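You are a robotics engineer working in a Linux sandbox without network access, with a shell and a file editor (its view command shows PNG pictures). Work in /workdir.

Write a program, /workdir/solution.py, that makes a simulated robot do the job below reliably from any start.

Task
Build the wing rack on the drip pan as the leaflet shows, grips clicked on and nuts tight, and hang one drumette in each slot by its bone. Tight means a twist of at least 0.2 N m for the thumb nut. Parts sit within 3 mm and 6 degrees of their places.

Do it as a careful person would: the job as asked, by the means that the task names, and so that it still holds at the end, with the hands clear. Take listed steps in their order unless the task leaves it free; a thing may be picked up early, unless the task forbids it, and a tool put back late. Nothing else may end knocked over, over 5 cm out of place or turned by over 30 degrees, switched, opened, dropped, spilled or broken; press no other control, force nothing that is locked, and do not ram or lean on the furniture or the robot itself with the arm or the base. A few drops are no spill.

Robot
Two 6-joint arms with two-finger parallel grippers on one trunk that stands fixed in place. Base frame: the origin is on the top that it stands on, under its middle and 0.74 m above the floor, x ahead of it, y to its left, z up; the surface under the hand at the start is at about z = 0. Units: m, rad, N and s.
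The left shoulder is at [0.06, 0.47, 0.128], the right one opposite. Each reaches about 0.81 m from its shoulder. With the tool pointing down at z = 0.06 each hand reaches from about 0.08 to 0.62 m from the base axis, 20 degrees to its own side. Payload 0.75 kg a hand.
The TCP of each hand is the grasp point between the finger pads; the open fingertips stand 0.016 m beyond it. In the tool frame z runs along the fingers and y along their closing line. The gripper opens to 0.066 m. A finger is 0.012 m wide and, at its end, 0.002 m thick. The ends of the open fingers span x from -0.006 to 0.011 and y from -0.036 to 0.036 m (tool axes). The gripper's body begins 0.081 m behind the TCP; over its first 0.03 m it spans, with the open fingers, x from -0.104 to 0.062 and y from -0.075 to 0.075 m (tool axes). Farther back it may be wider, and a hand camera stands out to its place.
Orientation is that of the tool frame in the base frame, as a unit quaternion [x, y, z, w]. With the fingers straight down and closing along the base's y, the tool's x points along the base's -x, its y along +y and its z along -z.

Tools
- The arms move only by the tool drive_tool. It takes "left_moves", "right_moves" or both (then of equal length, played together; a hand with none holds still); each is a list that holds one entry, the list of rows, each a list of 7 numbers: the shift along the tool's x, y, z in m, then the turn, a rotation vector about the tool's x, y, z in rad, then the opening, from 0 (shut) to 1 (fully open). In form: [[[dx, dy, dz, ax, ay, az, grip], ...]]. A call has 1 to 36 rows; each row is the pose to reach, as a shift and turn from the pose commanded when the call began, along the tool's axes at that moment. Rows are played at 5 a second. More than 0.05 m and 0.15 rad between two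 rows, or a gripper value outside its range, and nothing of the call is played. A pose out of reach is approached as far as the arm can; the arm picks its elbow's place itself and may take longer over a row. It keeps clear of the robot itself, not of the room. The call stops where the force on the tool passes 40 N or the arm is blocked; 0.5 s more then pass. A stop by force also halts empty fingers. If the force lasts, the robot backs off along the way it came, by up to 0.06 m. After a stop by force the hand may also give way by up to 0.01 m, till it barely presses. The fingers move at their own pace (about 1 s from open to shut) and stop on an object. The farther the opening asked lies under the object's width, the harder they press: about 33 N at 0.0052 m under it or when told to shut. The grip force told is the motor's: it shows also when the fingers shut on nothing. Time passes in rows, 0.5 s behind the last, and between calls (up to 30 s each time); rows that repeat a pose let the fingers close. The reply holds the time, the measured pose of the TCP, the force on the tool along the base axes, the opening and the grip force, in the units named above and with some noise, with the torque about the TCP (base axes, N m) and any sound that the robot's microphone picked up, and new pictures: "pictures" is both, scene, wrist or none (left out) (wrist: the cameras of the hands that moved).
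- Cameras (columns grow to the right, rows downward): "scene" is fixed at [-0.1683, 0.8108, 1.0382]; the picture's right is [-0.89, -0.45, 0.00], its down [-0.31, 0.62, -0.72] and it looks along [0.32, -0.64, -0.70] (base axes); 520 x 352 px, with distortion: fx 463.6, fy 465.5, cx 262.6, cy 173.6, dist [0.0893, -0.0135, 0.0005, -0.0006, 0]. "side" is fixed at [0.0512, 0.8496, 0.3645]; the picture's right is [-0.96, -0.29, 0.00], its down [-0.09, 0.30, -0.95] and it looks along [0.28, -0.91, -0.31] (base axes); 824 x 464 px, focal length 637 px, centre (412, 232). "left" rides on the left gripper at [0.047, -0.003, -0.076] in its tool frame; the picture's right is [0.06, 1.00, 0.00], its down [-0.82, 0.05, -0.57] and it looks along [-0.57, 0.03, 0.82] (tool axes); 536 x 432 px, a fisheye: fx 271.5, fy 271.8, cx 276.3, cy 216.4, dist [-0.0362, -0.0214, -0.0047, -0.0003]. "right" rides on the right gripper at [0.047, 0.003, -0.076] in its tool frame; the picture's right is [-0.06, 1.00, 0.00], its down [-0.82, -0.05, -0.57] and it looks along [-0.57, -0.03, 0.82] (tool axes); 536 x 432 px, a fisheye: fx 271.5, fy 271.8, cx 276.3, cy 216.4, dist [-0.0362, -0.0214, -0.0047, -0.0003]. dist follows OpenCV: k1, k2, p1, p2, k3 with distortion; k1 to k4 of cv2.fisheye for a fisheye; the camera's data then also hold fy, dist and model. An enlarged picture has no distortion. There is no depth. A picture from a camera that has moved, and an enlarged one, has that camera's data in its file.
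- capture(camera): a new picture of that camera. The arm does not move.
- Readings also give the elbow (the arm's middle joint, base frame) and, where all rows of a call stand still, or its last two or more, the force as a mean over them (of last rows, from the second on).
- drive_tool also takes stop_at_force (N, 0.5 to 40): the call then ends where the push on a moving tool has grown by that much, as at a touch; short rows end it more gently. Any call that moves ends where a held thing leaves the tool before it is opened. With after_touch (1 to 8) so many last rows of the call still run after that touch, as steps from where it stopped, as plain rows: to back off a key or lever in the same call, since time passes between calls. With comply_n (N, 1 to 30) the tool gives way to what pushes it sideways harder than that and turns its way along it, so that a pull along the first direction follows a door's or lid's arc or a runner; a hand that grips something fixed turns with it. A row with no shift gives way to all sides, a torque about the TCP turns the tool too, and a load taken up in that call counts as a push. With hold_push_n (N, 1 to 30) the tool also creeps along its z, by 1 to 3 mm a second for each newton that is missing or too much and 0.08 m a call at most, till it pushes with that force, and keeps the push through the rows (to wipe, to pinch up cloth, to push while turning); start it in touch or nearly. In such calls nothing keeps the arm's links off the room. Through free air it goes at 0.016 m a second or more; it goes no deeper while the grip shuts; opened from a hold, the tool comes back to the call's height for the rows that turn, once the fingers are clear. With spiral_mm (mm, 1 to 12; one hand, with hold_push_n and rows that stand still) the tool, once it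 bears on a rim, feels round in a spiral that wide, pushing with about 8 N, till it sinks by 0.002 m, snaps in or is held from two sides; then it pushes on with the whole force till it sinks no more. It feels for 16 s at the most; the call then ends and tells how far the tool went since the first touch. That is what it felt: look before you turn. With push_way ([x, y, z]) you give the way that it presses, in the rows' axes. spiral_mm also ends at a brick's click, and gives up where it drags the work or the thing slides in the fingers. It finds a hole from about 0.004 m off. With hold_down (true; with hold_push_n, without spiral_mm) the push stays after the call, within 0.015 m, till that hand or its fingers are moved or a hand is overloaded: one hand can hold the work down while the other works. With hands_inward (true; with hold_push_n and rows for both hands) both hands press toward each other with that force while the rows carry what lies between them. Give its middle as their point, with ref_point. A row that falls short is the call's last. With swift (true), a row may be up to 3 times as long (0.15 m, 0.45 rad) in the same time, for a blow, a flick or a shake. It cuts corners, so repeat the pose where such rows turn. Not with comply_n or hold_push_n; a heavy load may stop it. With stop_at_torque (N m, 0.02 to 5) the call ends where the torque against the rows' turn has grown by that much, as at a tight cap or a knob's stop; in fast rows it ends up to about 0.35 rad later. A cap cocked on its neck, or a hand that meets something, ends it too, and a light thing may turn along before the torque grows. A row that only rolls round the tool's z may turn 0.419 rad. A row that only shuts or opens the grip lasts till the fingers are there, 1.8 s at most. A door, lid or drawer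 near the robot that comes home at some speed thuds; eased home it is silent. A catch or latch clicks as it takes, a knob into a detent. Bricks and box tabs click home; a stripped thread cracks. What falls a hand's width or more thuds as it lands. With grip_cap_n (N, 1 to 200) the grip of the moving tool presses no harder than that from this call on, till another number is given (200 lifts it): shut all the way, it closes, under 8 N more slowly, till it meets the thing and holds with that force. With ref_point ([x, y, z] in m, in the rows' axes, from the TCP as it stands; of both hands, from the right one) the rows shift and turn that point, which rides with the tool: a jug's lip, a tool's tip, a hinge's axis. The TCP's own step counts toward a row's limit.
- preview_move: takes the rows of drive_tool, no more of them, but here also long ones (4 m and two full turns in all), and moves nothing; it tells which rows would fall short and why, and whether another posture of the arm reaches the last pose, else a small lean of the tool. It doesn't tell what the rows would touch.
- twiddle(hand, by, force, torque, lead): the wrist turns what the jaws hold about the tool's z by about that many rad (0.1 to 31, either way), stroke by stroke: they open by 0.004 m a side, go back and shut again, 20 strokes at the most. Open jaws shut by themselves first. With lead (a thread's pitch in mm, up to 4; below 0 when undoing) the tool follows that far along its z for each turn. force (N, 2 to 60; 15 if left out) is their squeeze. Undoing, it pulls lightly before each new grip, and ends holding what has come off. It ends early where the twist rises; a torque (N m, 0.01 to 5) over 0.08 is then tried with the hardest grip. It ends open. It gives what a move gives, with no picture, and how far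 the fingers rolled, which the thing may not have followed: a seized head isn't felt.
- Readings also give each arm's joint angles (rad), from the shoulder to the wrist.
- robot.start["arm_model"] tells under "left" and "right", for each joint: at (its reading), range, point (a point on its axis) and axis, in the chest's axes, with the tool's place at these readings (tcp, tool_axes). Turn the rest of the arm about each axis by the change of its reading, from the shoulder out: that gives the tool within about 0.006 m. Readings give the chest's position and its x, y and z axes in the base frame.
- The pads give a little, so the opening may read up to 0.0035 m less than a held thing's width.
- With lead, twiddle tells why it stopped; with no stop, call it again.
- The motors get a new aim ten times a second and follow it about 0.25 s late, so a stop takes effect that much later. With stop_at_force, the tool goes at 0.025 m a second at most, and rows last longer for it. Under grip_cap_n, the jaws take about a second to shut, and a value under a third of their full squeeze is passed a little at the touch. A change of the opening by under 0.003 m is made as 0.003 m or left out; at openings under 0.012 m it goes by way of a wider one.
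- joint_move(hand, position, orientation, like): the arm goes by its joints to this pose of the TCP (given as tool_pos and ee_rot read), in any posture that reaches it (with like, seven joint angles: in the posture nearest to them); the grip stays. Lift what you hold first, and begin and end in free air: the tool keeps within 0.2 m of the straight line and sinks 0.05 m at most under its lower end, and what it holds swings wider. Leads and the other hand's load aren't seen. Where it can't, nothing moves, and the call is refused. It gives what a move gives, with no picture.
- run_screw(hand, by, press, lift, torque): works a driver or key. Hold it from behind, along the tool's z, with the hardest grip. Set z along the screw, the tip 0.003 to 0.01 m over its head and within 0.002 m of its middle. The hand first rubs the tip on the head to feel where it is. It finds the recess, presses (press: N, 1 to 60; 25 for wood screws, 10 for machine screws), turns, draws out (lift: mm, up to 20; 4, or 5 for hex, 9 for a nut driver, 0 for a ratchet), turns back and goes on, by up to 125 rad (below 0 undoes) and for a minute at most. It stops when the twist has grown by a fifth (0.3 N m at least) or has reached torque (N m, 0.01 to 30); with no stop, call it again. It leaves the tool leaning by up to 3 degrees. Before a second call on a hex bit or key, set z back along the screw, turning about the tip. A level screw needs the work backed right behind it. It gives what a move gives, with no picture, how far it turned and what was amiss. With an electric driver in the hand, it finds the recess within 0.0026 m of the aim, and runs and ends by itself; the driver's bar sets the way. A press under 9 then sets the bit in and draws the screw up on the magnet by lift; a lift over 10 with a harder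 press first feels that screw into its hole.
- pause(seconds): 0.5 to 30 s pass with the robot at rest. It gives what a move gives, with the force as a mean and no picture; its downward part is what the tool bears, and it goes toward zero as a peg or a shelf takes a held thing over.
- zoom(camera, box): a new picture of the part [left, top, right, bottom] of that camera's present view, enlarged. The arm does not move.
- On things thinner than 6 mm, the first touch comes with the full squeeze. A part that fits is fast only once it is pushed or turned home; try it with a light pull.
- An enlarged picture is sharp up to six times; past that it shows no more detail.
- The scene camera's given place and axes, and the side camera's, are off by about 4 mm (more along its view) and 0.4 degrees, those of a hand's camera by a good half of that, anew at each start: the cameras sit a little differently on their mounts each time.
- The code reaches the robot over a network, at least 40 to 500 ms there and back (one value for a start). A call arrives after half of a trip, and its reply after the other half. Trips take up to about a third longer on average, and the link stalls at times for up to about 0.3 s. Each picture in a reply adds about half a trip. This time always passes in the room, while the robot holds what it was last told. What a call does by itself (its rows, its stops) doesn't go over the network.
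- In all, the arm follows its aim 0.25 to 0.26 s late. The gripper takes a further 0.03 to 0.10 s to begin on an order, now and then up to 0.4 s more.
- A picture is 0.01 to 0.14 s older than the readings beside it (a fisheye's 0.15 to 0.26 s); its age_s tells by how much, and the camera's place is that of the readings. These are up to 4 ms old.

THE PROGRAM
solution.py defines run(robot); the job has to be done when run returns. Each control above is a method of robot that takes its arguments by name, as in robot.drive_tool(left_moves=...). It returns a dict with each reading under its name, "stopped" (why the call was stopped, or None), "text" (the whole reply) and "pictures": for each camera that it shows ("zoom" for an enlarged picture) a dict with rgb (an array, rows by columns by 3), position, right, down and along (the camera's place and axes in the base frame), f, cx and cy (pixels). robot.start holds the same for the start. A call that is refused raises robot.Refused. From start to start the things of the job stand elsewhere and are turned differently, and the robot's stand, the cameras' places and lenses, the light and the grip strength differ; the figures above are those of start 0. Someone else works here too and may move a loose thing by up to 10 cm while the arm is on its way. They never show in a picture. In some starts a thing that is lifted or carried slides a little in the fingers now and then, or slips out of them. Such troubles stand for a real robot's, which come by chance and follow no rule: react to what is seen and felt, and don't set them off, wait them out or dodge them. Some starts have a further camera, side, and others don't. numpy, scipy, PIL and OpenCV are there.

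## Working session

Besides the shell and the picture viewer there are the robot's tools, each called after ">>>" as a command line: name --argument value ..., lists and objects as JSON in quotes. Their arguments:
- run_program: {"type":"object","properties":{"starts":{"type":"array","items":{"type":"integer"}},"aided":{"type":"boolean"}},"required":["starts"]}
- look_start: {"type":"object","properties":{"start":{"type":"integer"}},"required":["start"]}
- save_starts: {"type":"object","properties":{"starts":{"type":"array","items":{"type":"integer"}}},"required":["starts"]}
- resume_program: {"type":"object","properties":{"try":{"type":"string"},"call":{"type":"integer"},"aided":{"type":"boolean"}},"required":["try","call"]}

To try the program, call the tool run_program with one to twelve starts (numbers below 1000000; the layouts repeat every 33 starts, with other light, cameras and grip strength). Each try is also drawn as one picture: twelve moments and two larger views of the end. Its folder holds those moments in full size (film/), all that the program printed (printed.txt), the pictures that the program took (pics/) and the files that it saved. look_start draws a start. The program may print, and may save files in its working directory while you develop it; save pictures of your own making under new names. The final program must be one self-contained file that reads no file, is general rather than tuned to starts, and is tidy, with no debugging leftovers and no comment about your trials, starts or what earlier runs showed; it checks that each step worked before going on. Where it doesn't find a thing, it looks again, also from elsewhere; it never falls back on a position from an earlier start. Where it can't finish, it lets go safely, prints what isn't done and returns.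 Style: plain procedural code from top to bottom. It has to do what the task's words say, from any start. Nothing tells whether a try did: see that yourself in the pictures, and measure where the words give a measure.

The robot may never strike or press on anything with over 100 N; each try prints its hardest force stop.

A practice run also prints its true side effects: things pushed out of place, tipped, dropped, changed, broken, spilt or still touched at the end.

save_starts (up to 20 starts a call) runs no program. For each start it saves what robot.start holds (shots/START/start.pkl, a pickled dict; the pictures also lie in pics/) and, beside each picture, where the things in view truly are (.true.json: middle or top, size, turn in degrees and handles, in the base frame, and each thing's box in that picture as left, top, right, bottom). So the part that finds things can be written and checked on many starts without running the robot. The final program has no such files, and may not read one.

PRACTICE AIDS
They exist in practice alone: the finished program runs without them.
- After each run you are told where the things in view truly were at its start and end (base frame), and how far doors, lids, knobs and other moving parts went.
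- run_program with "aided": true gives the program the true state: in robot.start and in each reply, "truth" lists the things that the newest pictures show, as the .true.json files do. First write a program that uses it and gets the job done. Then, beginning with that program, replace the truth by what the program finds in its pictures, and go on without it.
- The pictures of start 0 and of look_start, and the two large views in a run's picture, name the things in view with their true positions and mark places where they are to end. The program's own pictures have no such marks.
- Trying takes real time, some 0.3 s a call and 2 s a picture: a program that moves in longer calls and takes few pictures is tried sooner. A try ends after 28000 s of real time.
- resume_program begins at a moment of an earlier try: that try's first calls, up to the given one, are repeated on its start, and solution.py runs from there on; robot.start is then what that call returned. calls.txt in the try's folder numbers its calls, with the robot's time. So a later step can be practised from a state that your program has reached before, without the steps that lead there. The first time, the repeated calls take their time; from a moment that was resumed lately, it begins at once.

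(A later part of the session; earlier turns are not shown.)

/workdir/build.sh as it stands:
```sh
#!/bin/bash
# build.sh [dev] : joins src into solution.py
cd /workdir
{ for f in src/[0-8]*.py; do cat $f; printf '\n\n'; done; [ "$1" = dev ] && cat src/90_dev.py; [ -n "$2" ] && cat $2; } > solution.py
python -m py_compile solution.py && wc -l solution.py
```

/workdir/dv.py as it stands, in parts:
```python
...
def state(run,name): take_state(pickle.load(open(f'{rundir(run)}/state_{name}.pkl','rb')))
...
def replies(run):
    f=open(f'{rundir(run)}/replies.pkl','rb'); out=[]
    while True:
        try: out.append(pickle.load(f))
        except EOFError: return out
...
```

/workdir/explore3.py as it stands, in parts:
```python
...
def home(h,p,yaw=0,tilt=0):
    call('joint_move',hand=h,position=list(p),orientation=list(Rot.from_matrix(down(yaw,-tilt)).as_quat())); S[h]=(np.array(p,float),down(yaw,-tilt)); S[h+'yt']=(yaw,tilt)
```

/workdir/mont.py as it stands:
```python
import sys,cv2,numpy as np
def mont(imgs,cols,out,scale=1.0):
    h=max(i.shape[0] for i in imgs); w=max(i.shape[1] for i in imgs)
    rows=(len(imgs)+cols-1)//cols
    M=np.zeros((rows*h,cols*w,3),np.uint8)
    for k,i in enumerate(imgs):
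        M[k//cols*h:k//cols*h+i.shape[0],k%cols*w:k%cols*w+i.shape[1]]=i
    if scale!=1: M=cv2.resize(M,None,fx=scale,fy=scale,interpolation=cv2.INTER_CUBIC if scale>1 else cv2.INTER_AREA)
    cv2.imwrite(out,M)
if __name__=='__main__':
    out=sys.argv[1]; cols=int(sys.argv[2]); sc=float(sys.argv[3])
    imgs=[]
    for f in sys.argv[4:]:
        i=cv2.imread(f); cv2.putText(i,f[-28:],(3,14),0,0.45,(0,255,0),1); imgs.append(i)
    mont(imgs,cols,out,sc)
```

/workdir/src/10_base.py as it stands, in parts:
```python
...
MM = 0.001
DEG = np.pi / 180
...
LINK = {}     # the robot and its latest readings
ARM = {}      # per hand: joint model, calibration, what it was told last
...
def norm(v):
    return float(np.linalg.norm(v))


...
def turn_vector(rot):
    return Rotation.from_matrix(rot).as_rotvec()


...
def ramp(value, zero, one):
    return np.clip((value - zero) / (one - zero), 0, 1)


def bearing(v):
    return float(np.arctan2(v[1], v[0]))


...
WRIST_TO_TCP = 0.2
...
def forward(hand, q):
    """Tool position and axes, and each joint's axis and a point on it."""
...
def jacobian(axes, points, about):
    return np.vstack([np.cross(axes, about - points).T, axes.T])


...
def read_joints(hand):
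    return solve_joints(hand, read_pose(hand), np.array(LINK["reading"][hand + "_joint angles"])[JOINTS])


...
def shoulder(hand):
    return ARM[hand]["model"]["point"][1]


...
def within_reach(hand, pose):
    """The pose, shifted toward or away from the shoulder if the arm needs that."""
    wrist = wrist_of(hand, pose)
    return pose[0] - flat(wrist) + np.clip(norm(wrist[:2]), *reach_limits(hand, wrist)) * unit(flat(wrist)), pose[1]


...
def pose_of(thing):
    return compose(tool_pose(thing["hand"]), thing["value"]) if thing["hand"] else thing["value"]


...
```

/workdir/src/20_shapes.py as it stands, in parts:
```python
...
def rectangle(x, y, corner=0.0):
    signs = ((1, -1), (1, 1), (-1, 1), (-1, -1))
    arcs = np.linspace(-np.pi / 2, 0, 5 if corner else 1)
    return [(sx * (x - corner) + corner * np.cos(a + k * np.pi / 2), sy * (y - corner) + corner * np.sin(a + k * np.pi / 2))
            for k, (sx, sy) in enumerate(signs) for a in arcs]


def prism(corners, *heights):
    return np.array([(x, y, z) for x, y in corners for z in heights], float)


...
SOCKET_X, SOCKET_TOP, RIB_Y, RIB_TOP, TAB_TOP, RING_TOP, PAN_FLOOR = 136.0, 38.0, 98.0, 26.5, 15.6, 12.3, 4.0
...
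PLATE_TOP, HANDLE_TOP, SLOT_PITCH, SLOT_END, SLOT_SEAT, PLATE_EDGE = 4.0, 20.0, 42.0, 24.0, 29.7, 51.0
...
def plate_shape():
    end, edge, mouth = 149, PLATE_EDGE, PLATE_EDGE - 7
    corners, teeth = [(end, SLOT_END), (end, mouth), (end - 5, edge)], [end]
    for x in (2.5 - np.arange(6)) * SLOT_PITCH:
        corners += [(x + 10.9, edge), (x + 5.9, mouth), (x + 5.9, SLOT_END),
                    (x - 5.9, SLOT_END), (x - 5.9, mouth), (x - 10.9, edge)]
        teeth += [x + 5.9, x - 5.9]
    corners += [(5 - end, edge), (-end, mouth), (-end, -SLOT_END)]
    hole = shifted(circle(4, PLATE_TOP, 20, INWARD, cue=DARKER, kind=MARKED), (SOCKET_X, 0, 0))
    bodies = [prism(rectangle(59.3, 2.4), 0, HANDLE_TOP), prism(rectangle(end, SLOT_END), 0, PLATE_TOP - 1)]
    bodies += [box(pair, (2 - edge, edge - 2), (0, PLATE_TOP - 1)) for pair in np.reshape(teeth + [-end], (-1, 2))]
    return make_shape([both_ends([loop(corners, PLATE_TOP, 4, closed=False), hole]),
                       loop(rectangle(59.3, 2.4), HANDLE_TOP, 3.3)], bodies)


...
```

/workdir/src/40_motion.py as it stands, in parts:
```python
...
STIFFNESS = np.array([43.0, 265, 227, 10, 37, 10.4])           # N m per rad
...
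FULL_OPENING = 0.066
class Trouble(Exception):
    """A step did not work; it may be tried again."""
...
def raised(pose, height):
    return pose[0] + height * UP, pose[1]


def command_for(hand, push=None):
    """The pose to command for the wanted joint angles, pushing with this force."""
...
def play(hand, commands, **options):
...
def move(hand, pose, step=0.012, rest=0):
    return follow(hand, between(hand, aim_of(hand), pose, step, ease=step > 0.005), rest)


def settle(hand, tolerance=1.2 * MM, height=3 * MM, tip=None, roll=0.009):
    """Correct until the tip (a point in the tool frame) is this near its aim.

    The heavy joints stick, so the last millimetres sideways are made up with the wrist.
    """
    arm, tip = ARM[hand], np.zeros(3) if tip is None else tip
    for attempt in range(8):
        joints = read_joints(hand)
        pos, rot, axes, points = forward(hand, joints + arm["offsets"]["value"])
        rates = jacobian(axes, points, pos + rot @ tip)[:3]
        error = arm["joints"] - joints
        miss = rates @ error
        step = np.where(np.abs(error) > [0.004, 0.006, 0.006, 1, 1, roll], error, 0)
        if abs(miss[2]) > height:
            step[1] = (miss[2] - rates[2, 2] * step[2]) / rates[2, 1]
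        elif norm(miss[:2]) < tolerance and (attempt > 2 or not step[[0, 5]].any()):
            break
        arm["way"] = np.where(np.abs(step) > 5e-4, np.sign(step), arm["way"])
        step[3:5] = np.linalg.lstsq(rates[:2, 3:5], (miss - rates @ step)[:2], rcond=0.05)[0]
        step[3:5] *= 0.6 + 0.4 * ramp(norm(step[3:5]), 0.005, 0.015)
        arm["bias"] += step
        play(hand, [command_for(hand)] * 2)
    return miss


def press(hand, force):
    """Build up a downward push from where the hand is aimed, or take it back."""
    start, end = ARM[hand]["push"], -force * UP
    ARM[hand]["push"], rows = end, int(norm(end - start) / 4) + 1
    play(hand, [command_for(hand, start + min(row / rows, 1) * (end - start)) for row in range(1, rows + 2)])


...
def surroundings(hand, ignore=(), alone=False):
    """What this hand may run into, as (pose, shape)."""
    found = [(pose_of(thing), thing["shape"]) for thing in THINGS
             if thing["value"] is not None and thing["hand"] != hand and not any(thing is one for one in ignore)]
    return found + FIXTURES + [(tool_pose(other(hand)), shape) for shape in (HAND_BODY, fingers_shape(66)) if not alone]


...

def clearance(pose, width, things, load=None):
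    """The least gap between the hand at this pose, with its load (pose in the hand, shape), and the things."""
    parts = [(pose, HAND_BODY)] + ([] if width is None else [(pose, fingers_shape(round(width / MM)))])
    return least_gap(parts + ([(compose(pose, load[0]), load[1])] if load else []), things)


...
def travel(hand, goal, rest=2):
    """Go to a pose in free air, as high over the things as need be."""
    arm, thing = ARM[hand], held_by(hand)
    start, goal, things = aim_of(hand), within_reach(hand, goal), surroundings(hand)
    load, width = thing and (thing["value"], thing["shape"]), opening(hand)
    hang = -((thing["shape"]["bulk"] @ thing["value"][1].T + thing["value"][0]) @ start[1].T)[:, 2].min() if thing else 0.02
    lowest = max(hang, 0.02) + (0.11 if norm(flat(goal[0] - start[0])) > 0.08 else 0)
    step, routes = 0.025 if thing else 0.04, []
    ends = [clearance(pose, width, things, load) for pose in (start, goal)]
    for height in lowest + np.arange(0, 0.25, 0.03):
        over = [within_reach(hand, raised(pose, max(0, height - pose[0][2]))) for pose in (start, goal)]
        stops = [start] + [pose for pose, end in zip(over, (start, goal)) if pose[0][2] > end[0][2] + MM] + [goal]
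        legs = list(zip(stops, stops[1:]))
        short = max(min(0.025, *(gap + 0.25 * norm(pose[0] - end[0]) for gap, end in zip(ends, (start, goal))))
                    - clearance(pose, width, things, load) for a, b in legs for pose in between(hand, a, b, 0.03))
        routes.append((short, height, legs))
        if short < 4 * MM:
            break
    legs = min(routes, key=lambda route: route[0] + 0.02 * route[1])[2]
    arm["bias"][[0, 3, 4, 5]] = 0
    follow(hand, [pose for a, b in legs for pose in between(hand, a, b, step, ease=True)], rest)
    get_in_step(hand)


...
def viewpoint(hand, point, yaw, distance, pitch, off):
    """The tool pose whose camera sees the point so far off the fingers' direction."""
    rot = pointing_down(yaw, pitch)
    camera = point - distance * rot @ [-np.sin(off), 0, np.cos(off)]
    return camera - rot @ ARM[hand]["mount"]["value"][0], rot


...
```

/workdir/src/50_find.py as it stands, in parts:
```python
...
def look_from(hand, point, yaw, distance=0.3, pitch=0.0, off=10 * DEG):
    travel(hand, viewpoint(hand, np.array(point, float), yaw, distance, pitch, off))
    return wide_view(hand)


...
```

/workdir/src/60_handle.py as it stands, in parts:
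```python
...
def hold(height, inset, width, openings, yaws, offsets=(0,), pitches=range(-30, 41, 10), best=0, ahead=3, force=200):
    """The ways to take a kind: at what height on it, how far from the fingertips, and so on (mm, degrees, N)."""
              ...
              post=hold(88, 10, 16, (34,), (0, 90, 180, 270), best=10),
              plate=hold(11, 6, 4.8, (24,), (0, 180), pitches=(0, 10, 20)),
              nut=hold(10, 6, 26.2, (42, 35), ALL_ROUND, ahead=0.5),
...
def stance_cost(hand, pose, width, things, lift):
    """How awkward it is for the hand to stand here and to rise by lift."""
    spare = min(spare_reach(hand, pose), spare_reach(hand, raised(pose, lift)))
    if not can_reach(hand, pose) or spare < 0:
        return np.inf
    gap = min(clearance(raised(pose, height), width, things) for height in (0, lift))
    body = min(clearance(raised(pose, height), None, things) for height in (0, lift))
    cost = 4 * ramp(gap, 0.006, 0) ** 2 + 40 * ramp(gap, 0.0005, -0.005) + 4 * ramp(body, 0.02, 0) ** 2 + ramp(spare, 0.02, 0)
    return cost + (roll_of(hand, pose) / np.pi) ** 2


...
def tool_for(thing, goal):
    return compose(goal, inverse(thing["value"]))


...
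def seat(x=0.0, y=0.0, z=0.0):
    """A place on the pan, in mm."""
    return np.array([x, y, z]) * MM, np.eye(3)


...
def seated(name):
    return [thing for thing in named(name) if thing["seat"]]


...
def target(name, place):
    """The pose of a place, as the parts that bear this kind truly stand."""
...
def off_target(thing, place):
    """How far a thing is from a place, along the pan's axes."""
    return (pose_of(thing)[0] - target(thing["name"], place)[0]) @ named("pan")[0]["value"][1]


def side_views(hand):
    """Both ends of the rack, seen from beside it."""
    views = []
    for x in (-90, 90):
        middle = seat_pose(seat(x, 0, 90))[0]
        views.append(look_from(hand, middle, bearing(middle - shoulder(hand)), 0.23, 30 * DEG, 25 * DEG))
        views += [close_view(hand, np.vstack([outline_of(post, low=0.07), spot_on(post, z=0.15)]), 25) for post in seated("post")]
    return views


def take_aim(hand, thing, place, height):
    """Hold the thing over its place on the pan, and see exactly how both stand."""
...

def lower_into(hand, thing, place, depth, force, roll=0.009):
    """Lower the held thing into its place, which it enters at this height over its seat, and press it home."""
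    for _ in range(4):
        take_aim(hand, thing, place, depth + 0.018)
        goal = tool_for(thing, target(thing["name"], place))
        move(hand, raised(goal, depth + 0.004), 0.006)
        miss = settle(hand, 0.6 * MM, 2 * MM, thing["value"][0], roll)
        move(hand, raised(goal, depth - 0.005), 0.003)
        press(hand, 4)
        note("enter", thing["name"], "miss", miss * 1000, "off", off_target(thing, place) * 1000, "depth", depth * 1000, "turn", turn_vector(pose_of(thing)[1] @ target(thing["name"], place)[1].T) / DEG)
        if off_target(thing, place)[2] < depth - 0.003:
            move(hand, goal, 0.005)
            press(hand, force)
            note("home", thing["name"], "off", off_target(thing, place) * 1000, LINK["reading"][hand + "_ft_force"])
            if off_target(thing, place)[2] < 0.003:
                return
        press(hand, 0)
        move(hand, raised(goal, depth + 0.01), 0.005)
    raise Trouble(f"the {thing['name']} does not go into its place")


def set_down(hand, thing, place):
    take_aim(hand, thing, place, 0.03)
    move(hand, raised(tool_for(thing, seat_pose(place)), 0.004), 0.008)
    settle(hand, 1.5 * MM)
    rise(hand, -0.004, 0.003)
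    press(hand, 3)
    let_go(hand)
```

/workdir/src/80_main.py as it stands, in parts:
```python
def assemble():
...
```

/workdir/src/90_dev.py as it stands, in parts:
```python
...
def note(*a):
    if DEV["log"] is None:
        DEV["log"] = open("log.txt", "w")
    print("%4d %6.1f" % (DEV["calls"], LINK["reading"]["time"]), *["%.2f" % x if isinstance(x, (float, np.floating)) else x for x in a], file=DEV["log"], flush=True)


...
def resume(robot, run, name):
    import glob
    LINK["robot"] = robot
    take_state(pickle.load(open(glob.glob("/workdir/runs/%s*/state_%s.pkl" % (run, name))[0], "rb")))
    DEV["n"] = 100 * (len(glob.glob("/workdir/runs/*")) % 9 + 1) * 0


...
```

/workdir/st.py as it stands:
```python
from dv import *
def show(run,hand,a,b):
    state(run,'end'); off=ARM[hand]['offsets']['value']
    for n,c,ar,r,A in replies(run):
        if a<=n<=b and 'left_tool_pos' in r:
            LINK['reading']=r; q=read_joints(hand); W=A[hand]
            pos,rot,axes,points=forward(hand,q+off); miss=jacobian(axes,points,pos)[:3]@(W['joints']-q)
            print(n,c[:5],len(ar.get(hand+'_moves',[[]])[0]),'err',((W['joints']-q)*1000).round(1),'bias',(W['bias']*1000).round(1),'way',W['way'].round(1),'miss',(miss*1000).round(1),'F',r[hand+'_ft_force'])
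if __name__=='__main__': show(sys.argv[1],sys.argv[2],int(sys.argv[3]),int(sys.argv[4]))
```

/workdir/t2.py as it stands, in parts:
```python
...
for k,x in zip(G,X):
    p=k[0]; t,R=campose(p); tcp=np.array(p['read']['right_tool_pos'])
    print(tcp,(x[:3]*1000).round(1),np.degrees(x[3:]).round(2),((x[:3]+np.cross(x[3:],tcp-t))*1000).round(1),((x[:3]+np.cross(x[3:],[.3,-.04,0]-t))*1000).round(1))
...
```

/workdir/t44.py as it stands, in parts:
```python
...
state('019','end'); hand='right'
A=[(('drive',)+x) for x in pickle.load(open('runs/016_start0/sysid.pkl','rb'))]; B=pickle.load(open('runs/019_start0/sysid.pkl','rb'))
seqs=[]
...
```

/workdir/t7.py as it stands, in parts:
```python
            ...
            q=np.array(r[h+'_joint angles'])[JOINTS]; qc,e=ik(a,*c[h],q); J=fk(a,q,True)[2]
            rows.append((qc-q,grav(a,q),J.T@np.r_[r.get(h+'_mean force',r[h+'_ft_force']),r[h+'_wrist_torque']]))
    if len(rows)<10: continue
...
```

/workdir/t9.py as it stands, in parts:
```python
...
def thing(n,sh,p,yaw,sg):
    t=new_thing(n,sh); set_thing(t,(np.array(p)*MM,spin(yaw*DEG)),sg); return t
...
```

```bash
cd /workdir && cat > t45.py <<'E'
from dv import *
state('019','end'); hand='right'
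B=pickle.load(open('runs/019_start0/sysid.pkl','rb')); R={round(r[3]['time'],3):r[3] for r in replies('019') if 'time' in r[3]}
T=[];E=[]
for x in B:
    r=R[round(x[1],3)]; pos,rot,axes,points=forward(hand,x[3]); J=jacobian(axes,points,pos)
    tau=J.T@np.r_[r[hand+'_ft_force'],r[hand+'_wrist_torque']]; T.append(tau); E.append(x[2]-x[4])
T=np.array(T);E=np.array(E)
K=np.array([np.polyfit(E[:,j],T[:,j],1) for j in range(6)]); print(K)
np.set_printoptions(precision=1)
q0=B[0][2]
for k in list(range(0,30))+list(range(43,58)):
    print(k,((B[k][2]-q0)*1000)[[1,4,5]],'cmd-meas',E[k]*1000,'tau/k',-T[k]/STIFFNESS*1000)
E
python t45.py
```

```text
[[-42.97   0.  ]
 [-14.13  -0.17]
 [-89.45  -0.95]
 [ -3.43  -0.03]
 [-32.76  -0.2 ]
 [ -2.95  -0.  ]]
0 [0. 0. 0.] cmd-meas [  5.3  -8.3 -19.   -1.4   0.3  -1.9] tau/k [ 12.9  -1.3  -3.2  16.3 -12.8  -1.3]
1 [4. 0. 0.] cmd-meas [  5.3  -4.3 -17.   -1.4   3.3  -1.9] tau/k [-1.3 -1.5 -2.6 -6.3 -8.4  0.4]
2 [8. 0. 0.] cmd-meas [  5.3 -10.3 -15.   -5.4  -1.7   2.1] tau/k [  8.8  -0.8  -4.6  12.7 -19.5   0.3]
3 [12.  0.  0.] cmd-meas [  5.3  -6.3 -13.   -5.4   3.3   2.1] tau/k [ 9.1  0.4 -0.6 12.9 -4.8 -1.7]
4 [16.  0.  0.] cmd-meas [  5.3  -4.3 -13.   -5.4   7.3   2.1] tau/k [15.2  0.7 -0.7 24.6 -5.8 -2.6]
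5 [20.  0.  0.] cmd-meas [  5.3  -9.3 -13.   -1.4  -3.7   2.1] tau/k [ 10.5   0.2  -3.6  10.  -18.    2. ]
6 [24.  0.  0.] cmd-meas [  3.3  -5.3 -13.   -1.4   1.3   0.1] tau/k [ 3.8  0.2 -1.2  8.  -8.   4.7]
7 [28.  0.  0.] cmd-meas [  3.3  -9.3 -13.   -3.4  -1.7   0.1] tau/k [  5.4  -0.9  -5.9   3.5 -24.8   1.5]
8 [24.  0.  0.] cmd-meas [  3.3 -15.3 -13.   -3.4   0.3   0.1] tau/k [12.1 -0.7 -1.3 16.  -5.2 -1.6]
9 [20.  0.  0.] cmd-meas [  3.3 -19.3 -13.   -3.4  -1.7   2.1] tau/k [ 12.5  -0.9  -3.5  11.9 -13.6  -3.8]
10 [16.  0.  0.] cmd-meas [  3.3 -23.3 -12.    1.6  -1.7   0.1] tau/k [ 1.2 -1.2  0.6  2.2  6.3  0.4]
11 [12.  0.  0.] cmd-meas [  3.3 -27.3 -12.    1.6   3.3   0.1] tau/k [-1.7  0.8  3.9  3.7 15.9  2.3]
12 [8. 0. 0.] cmd-meas [  3.3 -29.3 -12.    1.6  -1.7   0.1] tau/k [ 1.6 -0.9 -1.2  6.  -2.1  1.2]
13 [4. 0. 0.] cmd-meas [  3.3 -33.3 -12.    1.6  -6.7   0.1] tau/k [13.6 -2.2 -1.7 24.2 -0.8  3. ]
14 [0. 0. 0.] cmd-meas [  3.3 -34.3 -12.    1.6  -1.7   0.1] tau/k [ 2.9 -0.7  1.2 12.4  7.5  4. ]
15 [0. 3. 0.] cmd-meas [  3.3 -30.3 -10.    1.6   1.3   0.1] tau/k [-2.3  0.1  3.4  7.2 14.8  3.6]
16 [0. 6. 0.] cmd-meas [  3.3 -27.3 -10.    1.6   6.3   0.1] tau/k [-0.3 -0.4  3.6  4.2 18.1  1.5]
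17 [0. 9. 0.] cmd-meas [  3.3 -27.3 -10.    1.6   2.3   0.1] tau/k [ -5.2  -1.8  -0.3 -10.3   5.6  -0.4]
18 [ 0. 12.  0.] cmd-meas [  1.3 -27.3 -10.    1.6   5.3   0.1] tau/k [ 3.5 -0.7  3.  11.1 17.1  1.2]
19 [ 0. 15.  0.] cmd-meas [  1.3 -27.3 -10.    1.6   1.3   0.1] tau/k [ 1.6 -0.7  0.5  1.5  5.7  1.1]
20 [ 0. 18.  0.] cmd-meas [  1.3 -27.3 -10.    1.6   4.3   0.1] tau/k [ 9.6 -1.8  0.6 15.9  9.9 -2.3]
21 [ 0. 21.  0.] cmd-meas [  1.3 -27.3 -10.   -0.4   3.3   0.1] tau/k [ 4.6 -0.9  1.3  6.9  9.4  1.5]
22 [ 0. 18.  0.] cmd-meas [  1.3 -27.3 -10.   -0.4  -0.7   0.1] tau/k [ 2.4 -2.1 -0.8  5.7  3.3  3. ]
23 [ 0. 15.  0.] cmd-meas [  1.3 -27.3 -10.   -0.4  -3.7   0.1] tau/k [ 0.9 -2.1 -1.6  1.8  0.2  6.2]
24 [ 0. 12.  0.] cmd-meas [  1.3 -25.3 -10.    1.6  -3.7  -1.9] tau/k [ 3.3 -0.1  0.5  7.4  2.5  0.2]
25 [0. 9. 0.] cmd-meas [  1.3 -25.3 -10.    1.6  -1.7  -1.9] tau/k [-2.8  1.5  3.6  5.5 12.2  4.7]
26 [0. 6. 0.] cmd-meas [  1.3 -25.3 -10.    1.6  -2.7  -1.9] tau/k [ 2.5  1.4  3.7 11.1 12.3  1.7]
27 [0. 3. 0.] cmd-meas [  1.3 -25.3 -10.    1.6  -0.7  -1.9] tau/k [-3.2 -0.8  1.6 -1.   9.6  2.6]
28 [0. 0. 0.] cmd-meas [  1.3 -25.3 -10.    1.6  -3.7  -1.9] tau/k [-0.7 -2.   1.2 -0.5 11.3 -0.2]
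29 [0. 0. 4.] cmd-meas [  1.3 -25.3 -10.    1.6  -3.7   2.1] tau/k [10.7 -0.3  0.8 21.9  4.1  2.8]
43 [0. 0. 0.] cmd-meas [  1.3 -22.3 -10.   -1.4   3.3  -8.9] tau/k [-3.   0.   2.6 -3.  11.2 -2.9]
44 [4. 0. 0.] cmd-meas [  1.3 -18.3 -10.   -1.4   1.3  -4.9] tau/k [-13.7  -1.7  -2.7 -24.4  -7.   -1.4]
45 [8. 0. 0.] cmd-meas [  1.3 -14.3 -10.   -3.4   3.3  -1.9] tau/k [-11.3  -1.4   0.  -18.8   5.1  -0.1]
46 [12.  0.  0.] cmd-meas [  1.3 -10.3 -10.   -1.4   3.3   0.1] tau/k [ 1.2  0.1  0.4 -2.   1.5 -4. ]
47 [16.  0.  0.] cmd-meas [  1.3  -6.3 -12.   -1.4   7.3   0.1] tau/k [-2.2  1.6  2.6 -4.8  6.8  1.4]
48 [20.  0.  0.] cmd-meas [  1.3  -9.3 -13.   -3.4  -1.7   2.1] tau/k [  3.2  -2.2  -4.9  -3.9 -16.   -0.7]
49 [24.  0.  0.] cmd-meas [  1.3  -8.3 -12.   -1.4  -3.7   2.1] tau/k [  7.1  -0.7  -3.4   6.6 -15.1   0.3]
50 [28.  0.  0.] cmd-meas [  1.3 -11.3 -12.   -1.4  -1.7   2.1] tau/k [  0.9  -0.3  -3.4  -4.  -14.6  -1.6]
51 [24.  0.  0.] cmd-meas [  1.3 -15.3 -12.   -1.4  -1.7   2.1] tau/k [-11.3  -1.6  -1.7 -24.4  -3.6  -0.9]
52 [20.  0.  0.] cmd-meas [  1.3 -19.3 -12.   -1.4  -1.7   0.1] tau/k [ 7.2 -1.  -1.4  6.1 -3.4 -3.4]
53 [16.  0.  0.] cmd-meas [  1.3 -23.3 -10.   -1.4  -3.7   0.1] tau/k [-4.9 -0.4 -0.3 -6.9 -0.9  1.8]
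54 [12.  0.  0.] cmd-meas [  1.3 -27.3 -10.   -1.4   1.3   0.1] tau/k [-7.4 -1.6  2.4 -8.6 17.9  3.4]
55 [8. 0. 0.] cmd-meas [  1.3 -29.3 -10.   -1.4   1.3   0.1] tau/k [-0.9 -1.7  1.9  4.6 13.7  4.2]
56 [4. 0. 0.] cmd-meas [  1.3 -33.3 -10.   -1.4  -1.7   0.1] tau/k [ 6.5 -1.2  1.1 16.5  9.6  1.3]
57 [0. 0. 0.] cmd-meas [  1.3 -34.3 -10.   -1.4  -6.7   0.1] tau/k [ 5.7 -4.2 -2.3 10.3  3.6  2.1]
```

```bash
cd /workdir && cat > t46.py <<'E'
from dv import *
state('019','end'); hand='right'
A=[(('drive',)+x) for x in pickle.load(open('runs/016_start0/sysid.pkl','rb'))]; B=pickle.load(open('runs/019_start0/sysid.pkl','rb'))
# wrist-pitch miss against the absolute command: look for any rounding period in position or orientation
rows=[]
for L in (A[5:],B):
    e=np.array([x[4]-x[2] for x in L]); e-=e.mean(0)
    for x,ee in zip(L,e):
        pos,rot=forward(hand,x[2])[:2]; R=Rotation.from_matrix(rot); qq=R.as_quat(); qq*=np.sign(qq[1])
        rows.append((ee,np.r_[pos,qq,x[2],R.as_euler('xyz'),R.as_rotvec(),rot[:,2]]))
E=np.array([r[0] for r in rows]); X=np.array([r[1] for r in rows]); names='x y z qx qy qz qw j0 j1 j2 j3 j4 j5 ex ey ez rx ry rz zx zy zz'.split()
for j in (3,4,5):
    res=[]
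    for k,nm in enumerate(names):
        span=np.ptp(X[:,k]); per=np.geomspace(2e-4,0.03,3000)
        Z=np.exp(2j*np.pi*X[:,k][None]/per[:,None]); Z=Z-Z.mean(1,keepdims=True); c=np.abs(Z@E[:,j])/np.sqrt((np.abs(Z)**2).sum(1)*(E[:,j]**2).sum())*np.sqrt(2)
        res.append((c.max().round(2),nm,(per[c.argmax()]*1000).round(3)))
    print(j,[(float(a),b,float(c)) for a,b,c in sorted(res,reverse=True)[:5]])
e=E[:,4]*1000; print('autocorr',[round(float(np.corrcoef(e[:-k],e[k:])[0,1]),2) for k in range(1,6)], np.percentile(e,[2,10,25,50,75,90,98]))
E
python t46.py
```

```text
3 [(0.42, 'j3', 0.24), (0.33, 'zy', 0.895), (0.3, 'y', 0.544), (0.3, 'ry', 0.275), (0.29, 'rz', 0.35)]
4 [(0.25, 'j4', 10.161), (0.23, 'rz', 0.499), (0.23, 'ry', 0.319), (0.23, 'ex', 0.284), (0.22, 'zx', 0.622)]
5 [(0.49, 'j5', 3.914), (0.48, 'qx', 30.0), (0.46, 'qy', 30.0), (0.38, 'ry', 0.626), (0.35, 'rx', 0.826)]
autocorr [0.47, 0.3, 0.21, 0.17, 0.06] [-5.93 -3.93 -1.93 -0.93  2.64  4.64  6.15]
```

```bash
cd /workdir && python - <<'E'
p='src/40_motion.py'; s=open(p).read()
a=s.index("    arm, tip = ARM[hand], np.zeros(3) if tip is None else tip"); b=s.index("def press(hand")
s=s[:a]+'''    arm, tip = ARM[hand], np.zeros(3) if tip is None else tip
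    for attempt in range(8):
        joints = read_joints(hand)
        pos, rot, axes, points = forward(hand, joints + arm["offsets"]["value"])
        rates, error = jacobian(axes, points, pos + rot @ tip)[:3], arm["joints"] - joints
        miss = rates @ error
        stretch = jacobian(axes, points, pos - WRIST_TO_TCP * rot[:, 2])[:2, 1:3] @ error[1:3]
        heavy = abs(miss[2]) > height or norm(stretch) > 3 * MM
        step = error * [abs(error[0]) > 0.004, heavy, heavy, 0, 0, abs(error[5]) > roll]
        if abs(miss[2]) < height and norm(miss[:2]) < tolerance and (attempt > 2 or not step.any()):
            break
        arm["way"] = np.where(np.abs(step) > 0.002, np.sign(step), arm["way"])
        step *= 0.8
        step[3:5] = np.linalg.lstsq(rates[:2, 3:5], (miss - rates @ step)[:2], rcond=0.05)[0]
        step[3:5] *= 0.6 + 0.4 * ramp(norm(step[3:5]), 0.005, 0.015)
        arm["bias"] = np.clip(arm["bias"] + step, -0.025, 0.025)
        play(hand, [command_for(hand)] * 2)
    return miss


'''+s[b:]
s=s.replace('arm["bias"][[0, 3, 4, 5]] = 0','arm["bias"] = np.zeros(6)')
open(p,'w').write(s)
p='src/60_handle.py'; s=open(p).read()
a=s.index("def lower_into("); b=s.index("def set_down(")
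s=s[:a]+'''def dip(hand, thing, place, depth, roll):
    """Bring the held thing down on the mouth of its place, at this height over its seat. Tells whether it went in."""
    goal = tool_for(thing, target(thing["name"], place))
    press(hand, 0)
    move(hand, raised(goal, depth + 0.005), 0.006)
    miss = settle(hand, 0.6 * MM, 2 * MM, thing["value"][0], roll)
    move(hand, raised(goal, depth - 0.006), 0.003, rest=1)
    if off_target(thing, place)[2] > depth - 0.003:
        note("   first", off_target(thing, place) * 1000)
        press(hand, 4)
    note("enter", thing["name"], "miss", miss * 1000, "off", off_target(thing, place) * 1000, "depth", depth * 1000, "turn", turn_vector(pose_of(thing)[1] @ target(thing["name"], place)[1].T) / DEG)
    return off_target(thing, place)[2] < depth - 0.003


def lower_into(hand, thing, place, depth, force, roll=0.009):
    """Lower the held thing into its place and press it home."""
    for _ in range(4):
        take_aim(hand, thing, place, depth + 0.018)
        if any(dip(hand, thing, place, depth, roll) for _ in range(2)):
            move(hand, tool_for(thing, target(thing["name"], place)), 0.005)
            press(hand, force)
            note("home", thing["name"], "off", off_target(thing, place) * 1000, LINK["reading"][hand + "_ft_force"])
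            if off_target(thing, place)[2] < 0.003:
                return
        press(hand, 0)
        move(hand, raised(tool_for(thing, target(thing["name"], place)), depth + 0.012), 0.005)
    raise Trouble(f"the {thing['name']} does not go into its place")


'''+s[b:]
s=s.replace("plate=hold(11, 6, 4.8, (24,)","plate=hold(13, 7, 6, (24,)").replace("+ ramp(spare, 0.02, 0)\n","+ 3 * ramp(spare, 0.035, 0) ** 2\n")
open(p,'w').write(s)
p='src/40_motion.py'; s=open(p).read()
s=s.replace('''    ARM[hand]["push"], rows = end, int(norm(end - start) / 4) + 1
    play(hand, [command_for(hand, start + min(row / rows, 1) * (end - start)) for row in range(1, rows + 2)])''','''    ARM[hand]["push"], rows = end, int(norm(end - start) / 4) + 1
    if norm(end - start):
        play(hand, [command_for(hand, start + min(row / rows, 1) * (end - start)) for row in range(1, rows + 2)])''')
open(p,'w').write(s)
p='src/20_shapes.py'; s=open(p).read()
s=s.replace("bodies = [prism(rectangle(59.3, 2.4), 0, HANDLE_TOP),","bodies = [prism(rectangle(59.3, 2.4), 0, HANDLE_TOP),")
open(p,'w').write(s)
E
cat > x.py <<'E'
def _run(robot):
    resume(robot, "017", "post_2")
    for t in seated("post") + seated("cup"): t["seat"][0][2] = PAN_FLOOR * MM
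    assemble()
E
./build.sh dev x.py
```

```text
1857 solution.py
```

>>> resume_program --try "017_start0" --call 323

```text
start 0: the program ran to its end; ended at 700 s after 148 calls; force stops 0; side effects: rack comb is still touched; picture: runs/020_start0/film.png
truly, at the start (base frame, m): drip pan middle [0.373, -0.04, 0.019], turned -90.0 degrees; steam cup middle [0.094, -0.151, 0.014], turned -116.0 degrees; rack post middle [0.416, -0.235, 0.07], turned -93.0 degrees; rack post middle [0.504, -0.24, 0.07], turned -93.0 degrees; slotted rack plate middle [0.321, 0.145, 0.03], turned -90.0 degrees; glazed drumette middle [0.192, 0.358, 0.047], turned 104.0 degrees; glazed drumette middle [0.207, 0.298, 0.047], turned 171.0 degrees; glazed drumette middle [0.256, 0.374, 0.047], turned -122.0 degrees; glazed drumette middle [0.272, 0.314, 0.047], turned -55.0 degrees; glazed drumette middle [0.321, 0.391, 0.047], turned 12.0 degrees; glazed drumette middle [0.336, 0.331, 0.047], turned 79.0 degrees; glazed drumette middle [0.285, -0.425, 0.047], turned 144.0 degrees; glazed drumette middle [0.309, -0.482, 0.047], turned -149.0 degrees; glazed drumette middle [0.346, -0.4, 0.047], turned -82.0 degrees; glazed drumette middle [0.371, -0.456, 0.047], turned -15.0 degrees; glazed drumette middle [0.407, -0.373, 0.047], turned 52.0 degrees
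truly, at the end (base frame, m): drip pan middle [0.26, -0.047, 0.019], turned -89.0 degrees; steam cup middle [0.261, -0.047, 0.018], turned -146.0 degrees; rack post middle [0.396, -0.044, 0.066], turned 1.0 degrees; rack post middle [0.124, -0.049, 0.066], turned 2.0 degrees; slotted rack plate middle [0.282, -0.035, 0.144], turned -86.0 degrees; glazed drumette middle [0.192, 0.358, 0.047], turned 104.0 degrees; glazed drumette middle [0.207, 0.298, 0.047], turned 171.0 degrees; glazed drumette middle [0.256, 0.374, 0.047], turned -122.0 degrees; glazed drumette middle [0.272, 0.314, 0.047], turned -55.0 degrees; glazed drumette middle [0.321, 0.391, 0.047], turned 12.0 degrees; glazed drumette middle [0.336, 0.331, 0.047], turned 79.0 degrees; glazed drumette middle [0.285, -0.425, 0.047], turned 144.0 degrees; glazed drumette middle [0.309, -0.482, 0.047], turned -149.0 degrees; glazed drumette middle [0.346, -0.4, 0.047], turned -82.0 degrees; glazed drumette middle [0.371, -0.456, 0.047], turned -15.0 degrees; glazed drumette middle [0.407, -0.373, 0.047], turned 52.0 degrees
Traceback (most recent call last):
  File "solution.py", line 1848, in run
    _run(robot)
    ~~~~^^^^^^^
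  File "solution.py", line 1857, in _run
    assemble()
    ~~~~~~~~^^
  File "solution.py", line 1743, in assemble
    step(*details)
    ~~~~^^^^^^^^^^
  File "solution.py", line 1719, in install
    fit_in(hand, thing, goal)
    ~~~~~~^^^^^^^^^^^^^^^^^^^
  File "solution.py", line 1591, in lay_on_posts
    lower_into(hand, plate, place, (STUD_TOP - SHOULDER) * MM, 5, roll=0.003)
    ~~~~~~~~~~^^^^^^^^^^^^^^^^^^^^^^^^^^^^^^^^^^^^^^^^^^^^^^^^^^^^^^^^^^^^^^^
  File "solution.py", line 1534, in lower_into
    raise Trouble(f"the {thing['name']} does not go into its place")
<run_path>.Trouble: the plate does not go into its place
```

```bash
cd /workdir && cut -c1-280 runs/020_start0/log.txt | head -36; python st.py 020 left 339 368 | cut -c1-220
```

```text
 323  524.4 STEP plate
 323  524.4 plan plate left cost 1.47 {'pitch': 20, 'offset': 0, 'opening': 0.024} to [  0.   0. 110.] from [315.3 143.4  21. ]
 326  532.2 either plate [63.7 63.7]
 326  532.2 fit 001_1 plate 0.64 d[-0.   0.2 -0.9] r[-0.   0.   0.1] 
 330  537.9 take plate miss [ 0.1 -0.7 -0.4] width 5.60 force 33.60 moved [-0.5 -0.8  0.5]
 331  539.6 state holding
 341  551.9 either plate [56.7 56.6]
 341  551.9 fit 008_2 plate 0.57 d[-0.6  0.2  0.8] r[ 0.3 -0.6  0.1] pan 0.63 d[ 1. -1.  0.] r[-0.  -0.   0.2] post 0.52 d[ 1.3 -0.6  0.3] r[-0.4  0.4  0.4] post 0.59 d[ 1.  -1.4 -0.3] r[-0.2 -0.1  1.3] 
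 351  565.7    first [23.2  6.9 19.8]
 352  566.9 enter plate miss [-22.1  -9.3   1.9] off [20.7  6.3 18.5] depth 18.00 turn [-1.5  0.8  3. ]
 363  579.6    first [23.6  5.5 20.2]
 364  580.9 enter plate miss [-22.2  -9.8   0.7] off [19.7  6.8 18.8] depth 18.00 turn [-1.8  1.4  3.1]
 376  590.7 either plate [58.9 58.9]
 376  590.7 fit 015_3 plate 0.59 d[-0.2  0.1  0.2] r[ 0.  -1.   0.1] pan 0.65 d[ 0.1 -0.1 -0. ] r[ 0.  -0.  -0.1] post 0.52 d[ 0.3 -0.3  0.1] r[-0.4  0.3  0.2] post 0.59 d[ 0.1  0.3 -0.1] r[-0.1 -0.1  0.8] 
 386  604.6    first [24.   5.9 21.1]
 387  605.9 enter plate miss [-24.1  -8.3   0.8] off [22.2  5.8 19.9] depth 18.00 turn [-1.7  0.9  2.9]
 398  618.4    first [22.6  7.9 20.9]
 399  619.7 enter plate miss [-22.5 -10.    0.7] off [19.8  7.6 19. ] depth 18.00 turn [-1.5  1.   3.1]
 411  629.6 either plate [57.4 57.4]
 411  629.6 fit 022_4 plate 0.57 d[-0.2  0.1  0.1] r[ 0.1 -0.8 -0.1] pan 0.64 d[0.1 0.1 0. ] r[ 0.  -0.   0.1] post 0.52 d[0.3 0.4 0.1] r[-0.4  0.3  0.4] post 0.63 d[ 0.2 -0.   0.8] r[-0.  -0.2  1.1] 
 421  643.4    first [21.3  6.3 20.2]
 422  644.6 enter plate miss [-21.8  -8.1   1.1] off [19.1  6.7 19.4] depth 18.00 turn [-1.6  0.8  3.1]
 433  657.5    first [20.4  8.1 20. ]
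 434  658.7 enter plate miss [-21.7  -9.3   1.1] off [18.4  8.7 19.1] depth 18.00 turn [-0.8  1.2  2.9]
 446  668.3 either plate [58.2 58.2]
 446  668.3 fit 029_5 plate 0.58 d[ 0.1 -0.  -0. ] r[ 0.1 -0.7 -0. ] pan 0.66 d[-0.2  0.  -0. ] r[ 0. -0. -0.] post 0.57 d[ 0.1 -0.1 -0.1] r[-0.3  0.3  0.3] post 0.55 d[-0.2  0.2 -0.2] r[-0.2 -0.1  1. ] 
 456  681.8    first [23.6  5.  20.3]
 457  683.1 enter plate miss [-22.3  -9.5  -1.2] off [21.6  5.4 17.9] depth 18.00 turn [-2.3  0.5  2.6]
 468  695.7    first [23.9  6.7 19.7]
 469  696.9 enter plate miss [-23.4 -10.2   1.7] off [21.5  6.  18. ] depth 18.00 turn [-2.   0.8  3. ]
 471  699.7 Traceback (most recent call last):
  File "solution.py", line 1848, in run
    _run(robot)
    ~~~~^^^^^^^
  File "solution.py", line 1857, in _run
    assemble()
342 drive 5 err [ 45.4   0.4  -1.2   6.9  -1.2 -11.3] bias [0. 0. 0. 0. 0. 0.] way [-0.6  1.   1.   1.  -1.   1. ] miss [-24.1 -10.8  -0.3] F [4.7, 4.1, 1.7]
343 drive 2 err [46.  -1.8  1.3 -2.2  0.7 -9.1] bias [25.   0.   0.  25.  -4.5 -9. ] way [ 1.  1.  1.  1. -1. -1.] miss [-23.1  -9.5   0.7] F [9.0, 4.4, 4.0]
344 drive 2 err [45.9 -1.1 -0.9 -2.3  2.4 -7.8] bias [ 25.    0.    0.   25.   -4.8 -16.3] way [ 1.  1.  1.  1. -1. -1.] miss [-23.   -9.5   1. ] F [9.3, 4.3, 4.3]
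345 drive 2 err [46.8 -2.7  2.4 -4.2  0.4  3.9] bias [ 25.    0.    0.   25.   -5.4 -22.6] way [ 1.  1.  1.  1. -1. -1.] miss [-23.2  -9.4   1. ] F [8.4, 7.3, 1.5]
346 drive 2 err [46.9 -0.6 -2.5 -6.4  3.8 -1.2] bias [ 25.    0.    0.   25.   -5.1 -19.4] way [ 1.  1.  1.  1. -1.  1.] miss [-22.8  -9.5   1.5] F [8.9, 6.2, 2.3]
347 drive 2 err [47.5  1.2 -5.9 -9.2  6.8 -1.4] bias [ 25.    0.    0.   25.   -5.7 -19.4] way [ 1.  1.  1.  1. -1.  1.] miss [-22.6  -9.5   1.7] F [8.8, 5.1, 3.4]
348 drive 2 err [47.3  0.8 -5.6 -9.2  6.7 -1.6] bias [ 25.    0.    0.   25.   -6.3 -19.4] way [ 1.  1.  1.  1. -1.  1.] miss [-22.5  -9.4   1.8] F [8.2, 6.1, 1.9]
349 drive 2 err [ 47.8   0.4  -4.7 -11.2   6.   -0.9] bias [ 25.    0.    0.   25.   -6.7 -19.4] way [ 1.  1.  1.  1. -1.  1.] miss [-22.4  -9.4   1.9] F [8.2, 5.1, 2.8]
350 drive 2 err [47.4 -0.2 -5.  -9.2  7.2 -1.7] bias [ 25.    0.    0.   25.   -7.1 -19.4] way [ 1.  1.  1.  1. -1.  1.] miss [-22.6  -9.2   2.2] F [9.2, 4.2, 5.0]
351 drive 5 err [ 47.8   5.   18.8 -10.3  -8.1   6. ] bias [ 25.    0.    0.   25.   -7.1 -19.4] way [ 1.  -0.5  1.   0.9 -1.   1. ] miss [-23.   -8.4  -7.9] F [9.7, 1.8, 4.6]
352 drive 3 err [ 46.8  10.7   5.7 -19.5   2.3  -8.1] bias [ 25.    0.    0.   25.   -7.1 -19.4] way [ 1.  -0.5  1.   0.9 -1.   1. ] miss [-20.7  -7.8  -6.6] F [9.1, 5.9, 6.6]
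353 drive 3 err [ 46.3  12.    4.6 -14.7  -0.5  -6.1] bias [ 25.    0.    0.   25.   -7.1 -19.4] way [ 1.  -0.5  1.   0.9 -1.   1. ] miss [-21.   -8.8  -7.1] F [6.3, 9.0, 1.8]
354 drive 4 err [ 46.2  -3.5   3.1 -10.4  -7.9   2.7] bias [ 25.    0.    0.   25.   -7.1 -19.4] way [ 1.  1. -1.  1.  1. -1.] miss [-21.3 -10.3   1.7] F [5.0, 18.6, -3.7]
355 drive 2 err [ 46.6  -4.    4.3 -10.5  -8.1   5.2] bias [ 25.    0.    0.   25.  -14.5 -19.4] way [ 1.  1. -1.  1.  1. -1.] miss [-21.5 -10.2   1.6] F [5.5, 17.2, -3.8]
356 drive 2 err [49.8 -3.8  0.4 -8.9 13.   2.1] bias [ 25.    0.    0.   25.  -21.1 -15.3] way [ 1.  1. -1.  1.  1.  1.] miss [-24.6  -7.8   2.3] F [9.2, 8.5, 0.6]
357 drive 2 err [ 49.6  -2.9   2.  -13.3   2.8   1.9] bias [ 25.   -3.    0.3  25.  -10.5 -15.3] way [ 1. -1. -1.  1.  1.  1.] miss [-23.1  -9.1   1.8] F [8.1, 3.7, -2.6]
358 drive 2 err [ 49.3  -1.1  -0.2 -13.2   3.1   1.6] bias [ 25.   -3.    0.3  25.   -8.5 -15.3] way [ 1. -1. -1.  1.  1.  1.] miss [-22.9  -9.4   1.5] F [6.9, 5.1, -3.2]
359 drive 2 err [ 48.8  -1.2   1.1 -12.7  -0.    1.8] bias [ 25.   -3.    0.3  25.   -8.  -15.3] way [ 1. -1. -1.  1.  1.  1.] miss [-22.5  -9.7   1.1] F [7.9, 8.6, -4.4]
360 drive 2 err [ 48.8  -0.8   1.3 -12.7  -0.6   2.1] bias [ 25.   -3.    0.3  25.   -9.3 -15.3] way [ 1. -1. -1.  1.  1.  1.] miss [-22.5  -9.8   0.8] F [8.3, 7.0, -3.3]
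361 drive 2 err [ 48.9  -0.3   1.1 -12.7  -0.9   2.2] bias [ 25.   -3.    0.3  25.  -11.  -15.3] way [ 1. -1. -1.  1.  1.  1.] miss [-22.5  -9.9   0.6] F [8.3, 6.6, -5.0]
362 drive 2 err [ 49.6  -1.    4.4 -14.   -5.9   2.2] bias [ 25.   -3.    0.3  25.  -13.  -15.3] way [ 1. -1. -1.  1.  1.  1.] miss [-22.5 -10.3   0.1] F [7.3, 10.9, -5.9]
363 drive 5 err [ 48.8  14.8   1.9 -12.1  13.5  -4.1] bias [ 25.   -3.    0.3  25.  -13.  -15.3] way [ 1.  -1.   1.   0.9 -1.   1. ] miss [-23.4  -7.4  -8.3] F [9.0, 2.5, 3.8]
364 drive 3 err [ 49.9  17.7  -3.4 -31.1   8.1  -8.2] bias [ 25.   -3.    0.3  25.  -13.  -15.3] way [ 1.  -1.   1.   0.9 -1.   1. ] miss [-19.9  -8.4  -6.9] F [8.9, 6.4, 3.9]
365 drive 3 err [ 47.8  15.8   0.8 -19.6   2.5  -7.2] bias [ 25.   -3.    0.3  25.  -13.  -15.3] way [ 1.  -1.   1.   0.9 -1.   1. ] miss [-20.8  -9.   -7.7] F [6.3, 8.2, -0.4]
366 drive 4 err [ 47.4   4.7 -26.3 -10.7  12.9  -1.2] bias [ 25.   -3.    0.3  25.  -13.  -15.3] way [ 1.  1. -1.  1.  1. -1.] miss [-21.5 -11.5   6.1] F [5.4, 14.9, -6.8]
367 drive 5 err [ 44.7  -7.3 -10.2   8.7  -8.2  -6.1] bias [0. 0. 0. 0. 0. 0.] way [ 1.   1.  -1.   0.8  1.  -1. ] miss [-23.2 -13.1   6.6] F [2.8, 14.1, -7.5]
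```

```bash
cd /workdir && python st.py 020 left 331 342 | cut -c1-220; python - <<'E'
from dv import *
for n,c,ar,r,A in replies('020'):
    if n in (332,333,334,342,343): print(n,c,r['text'][-700:] if n in(332,342) else '', r.get('left_joint angles'), r.get('left_elbow'), r.get('left_tool_pos'), r.get('right_tool_pos'))
state('020','end'); print(ARM['left']['model']['range'])
E
ls runs/020_start0/film | head -30
```

```text
331 drive 5 err [ -1.9 -10.2   0.3  -4.   -3.9  12.3] bias [ 0.   0.   0.  -0.1 -1.5 -8.3] way [ 0.2 -1.  -1.   1.   1.  -1. ] miss [ 1.7 -0.6  4.4] F [-1.2, 0.5, -5.8]
332 drive 23 err [ -0.2 -16.3  10.4  -0.6  -7.8  -2.3] bias [0. 0. 0. 0. 0. 0.] way [ 1.  -1.   1.   0.2 -1.   1. ] miss [0.1 0.7 5.8] F [1.5, -8.3, -1.2]
334 drive 0 err [ -0.7 -16.2  11.8  -0.6  -9.4  -2.2] bias [0. 0. 0. 0. 0. 0.] way [ 1.  -1.   1.   0.2 -1.   1. ] miss [0.4 0.7 5.3] F [2.3, -5.9, -2.3]
338 drive 0 err [ 40.7 -12.4   2.6   9.4  -9.4 -10.2] bias [0. 0. 0. 0. 0. 0.] way [ 1.  -1.   1.   0.2 -1.   1. ] miss [-22.  -10.3   5.4] F [6.3, -1.4, -2.6]
342 drive 5 err [ 45.4   0.4  -1.2   6.9  -1.2 -11.3] bias [0. 0. 0. 0. 0. 0.] way [-0.6  1.   1.   1.  -1.   1. ] miss [-24.1 -10.8  -0.3] F [4.7, 4.1, 1.7]
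332 drive_tool rist_torque: [0.03, -0.07, 0.04]
left_grip_width: 0.0056
left_gripper_force: 32.8
left_joint angles: [1.34, 0.691, 0.0, 0.784, -0.363, 1.576, 1.304]
left_elbow: [0.114, 0.2389, 0.321]
right_tool_pos: [0.3061, -0.4483, 0.2692]
right_ee_rot: [-0.011, 1.0, 0.002, 0.02]
right_ft_force: [1.1, -0.1, -0.6]
right_mean force: [0.8, 0.24, 0.35]
right_wrist_torque: [-0.02, -0.02, 0.03]
right_grip_width: 0.0659
right_gripper_force: 0.1
right_joint angles: [0.087, -0.387, 0.0, 1.824, 0.0, 1.667, 0.063]
right_elbow: [0.0021, -0.4752, 0.4281]
left joints allow a turn about the tool's z of: [4.363, -1.745]
chest position: [0.0002, -0.0, 0.1279]
chest axes: [[1.0, 0.0, 0.0], [0.0, 1.0, 0.0], [0.0, 0.0, 1.0]] [1.34, 0.691, 0.0, 0.784, -0.363, 1.576, 1.304] [0.114, 0.2389, 0.321] [0.2554, -0.0519, 0.1637] [0.3061, -0.4483, 0.2692]
333 capture  None None None None
334 drive_tool  [1.34, 0.689, 0.0, 0.785, -0.363, 1.574, 1.304] [0.114, 0.2391, 0.3221] [0.2551, -0.0519, 0.1642] [0.1435, -0.1493, 0.181]
342 drive_tool _force: [4.7, 4.1, 1.7]
left_wrist_torque: [-0.68, 0.56, 0.24]
left_grip_width: 0.0056
left_gripper_force: 33.1
left_joint angles: [1.293, 0.684, 0.0, 0.819, -0.365, 1.545, 1.325]
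left_elbow: [0.125, 0.243, 0.323]
right_tool_pos: [0.2843, -0.1334, 0.1753]
right_ee_rot: [-0.472, 0.841, 0.123, 0.237]
right_ft_force: [-5.6, -4.2, -5.1]
right_wrist_torque: [0.06, -0.51, 0.27]
right_grip_width: 0.0659
right_gripper_force: 1.3
right_joint angles: [0.981, -0.147, 0.0, 2.012, 0.007, 0.738, -0.047]
right_elbow: [0.0681, -0.4579, 0.4341]
left joints allow a turn about the tool's z of: [4.363, -1.745]
chest position: [0.0002, -0.0, 0.1279]
chest axes: [[1.0, 0.0, 0.0], [0.0, 1.0, 0.0], [0.0, 0.0, 1.0]] [1.293, 0.684, 0.0, 0.819, -0.365, 1.545, 1.325] [0.125, 0.243, 0.323] [0.2804, -0.0421, 0.1575] [0.2843, -0.1334, 0.1753]
343 drive_tool  [1.292, 0.684, 0.0, 0.819, -0.356, 1.541, 1.323] [0.125, 0.243, 0.323] [0.2793, -0.0433, 0.1565] [0.2838, -0.1338, 0.1749]
[[-3.05 -1.82  0.03 -3.05 -1.83 -3.05]
 [ 3.05  1.22  3.11  3.05  2.2   3.05]]
00_525s.png
01_552s.png
02_552s.png
03_582s.png
04_582s.png
05_614s.png
06_614s.png
07_646s.png
08_646s.png
09_680s.png
10_680s.png
11_700s.png
```

View /workdir/runs/020_start0/film.png

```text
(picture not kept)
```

```bash
cd /workdir && python - <<'E'
p='src/50_find.py'; s=open(p).read()
s=s.replace('''    travel(hand, viewpoint(hand, np.array(point, float), yaw, distance, pitch, off))
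''','''    """A picture of this point, from farther away if the hand would come near something."""
    things = surroundings(hand)
    for extra in np.arange(0, 0.2, 0.02):
        pose = within_reach(hand, viewpoint(hand, np.array(point, float), yaw, distance + extra, pitch, off))
        if clearance(pose, FULL_OPENING, things, enough=0.05) > 0.04:
            break
    travel(hand, pose)
''')
open(p,'w').write(s)
p='src/40_motion.py'; s=open(p).read()
s=s.replace("def clearance(pose, width, things, load=None):","def clearance(pose, width, things, load=None, enough=0.03):").replace("if load else []), things)","if load else []), things, enough)")
open(p,'w').write(s)
p='src/60_handle.py'; s=open(p).read()
s=s.replace("bearing(middle - shoulder(hand)), 0.23, 30 * DEG, 25 * DEG)","bearing(middle - shoulder(hand)), 0.29, 35 * DEG, 20 * DEG)")
open(p,'w').write(s)
E
./build.sh dev x.py
```

```text
1863 solution.py
```

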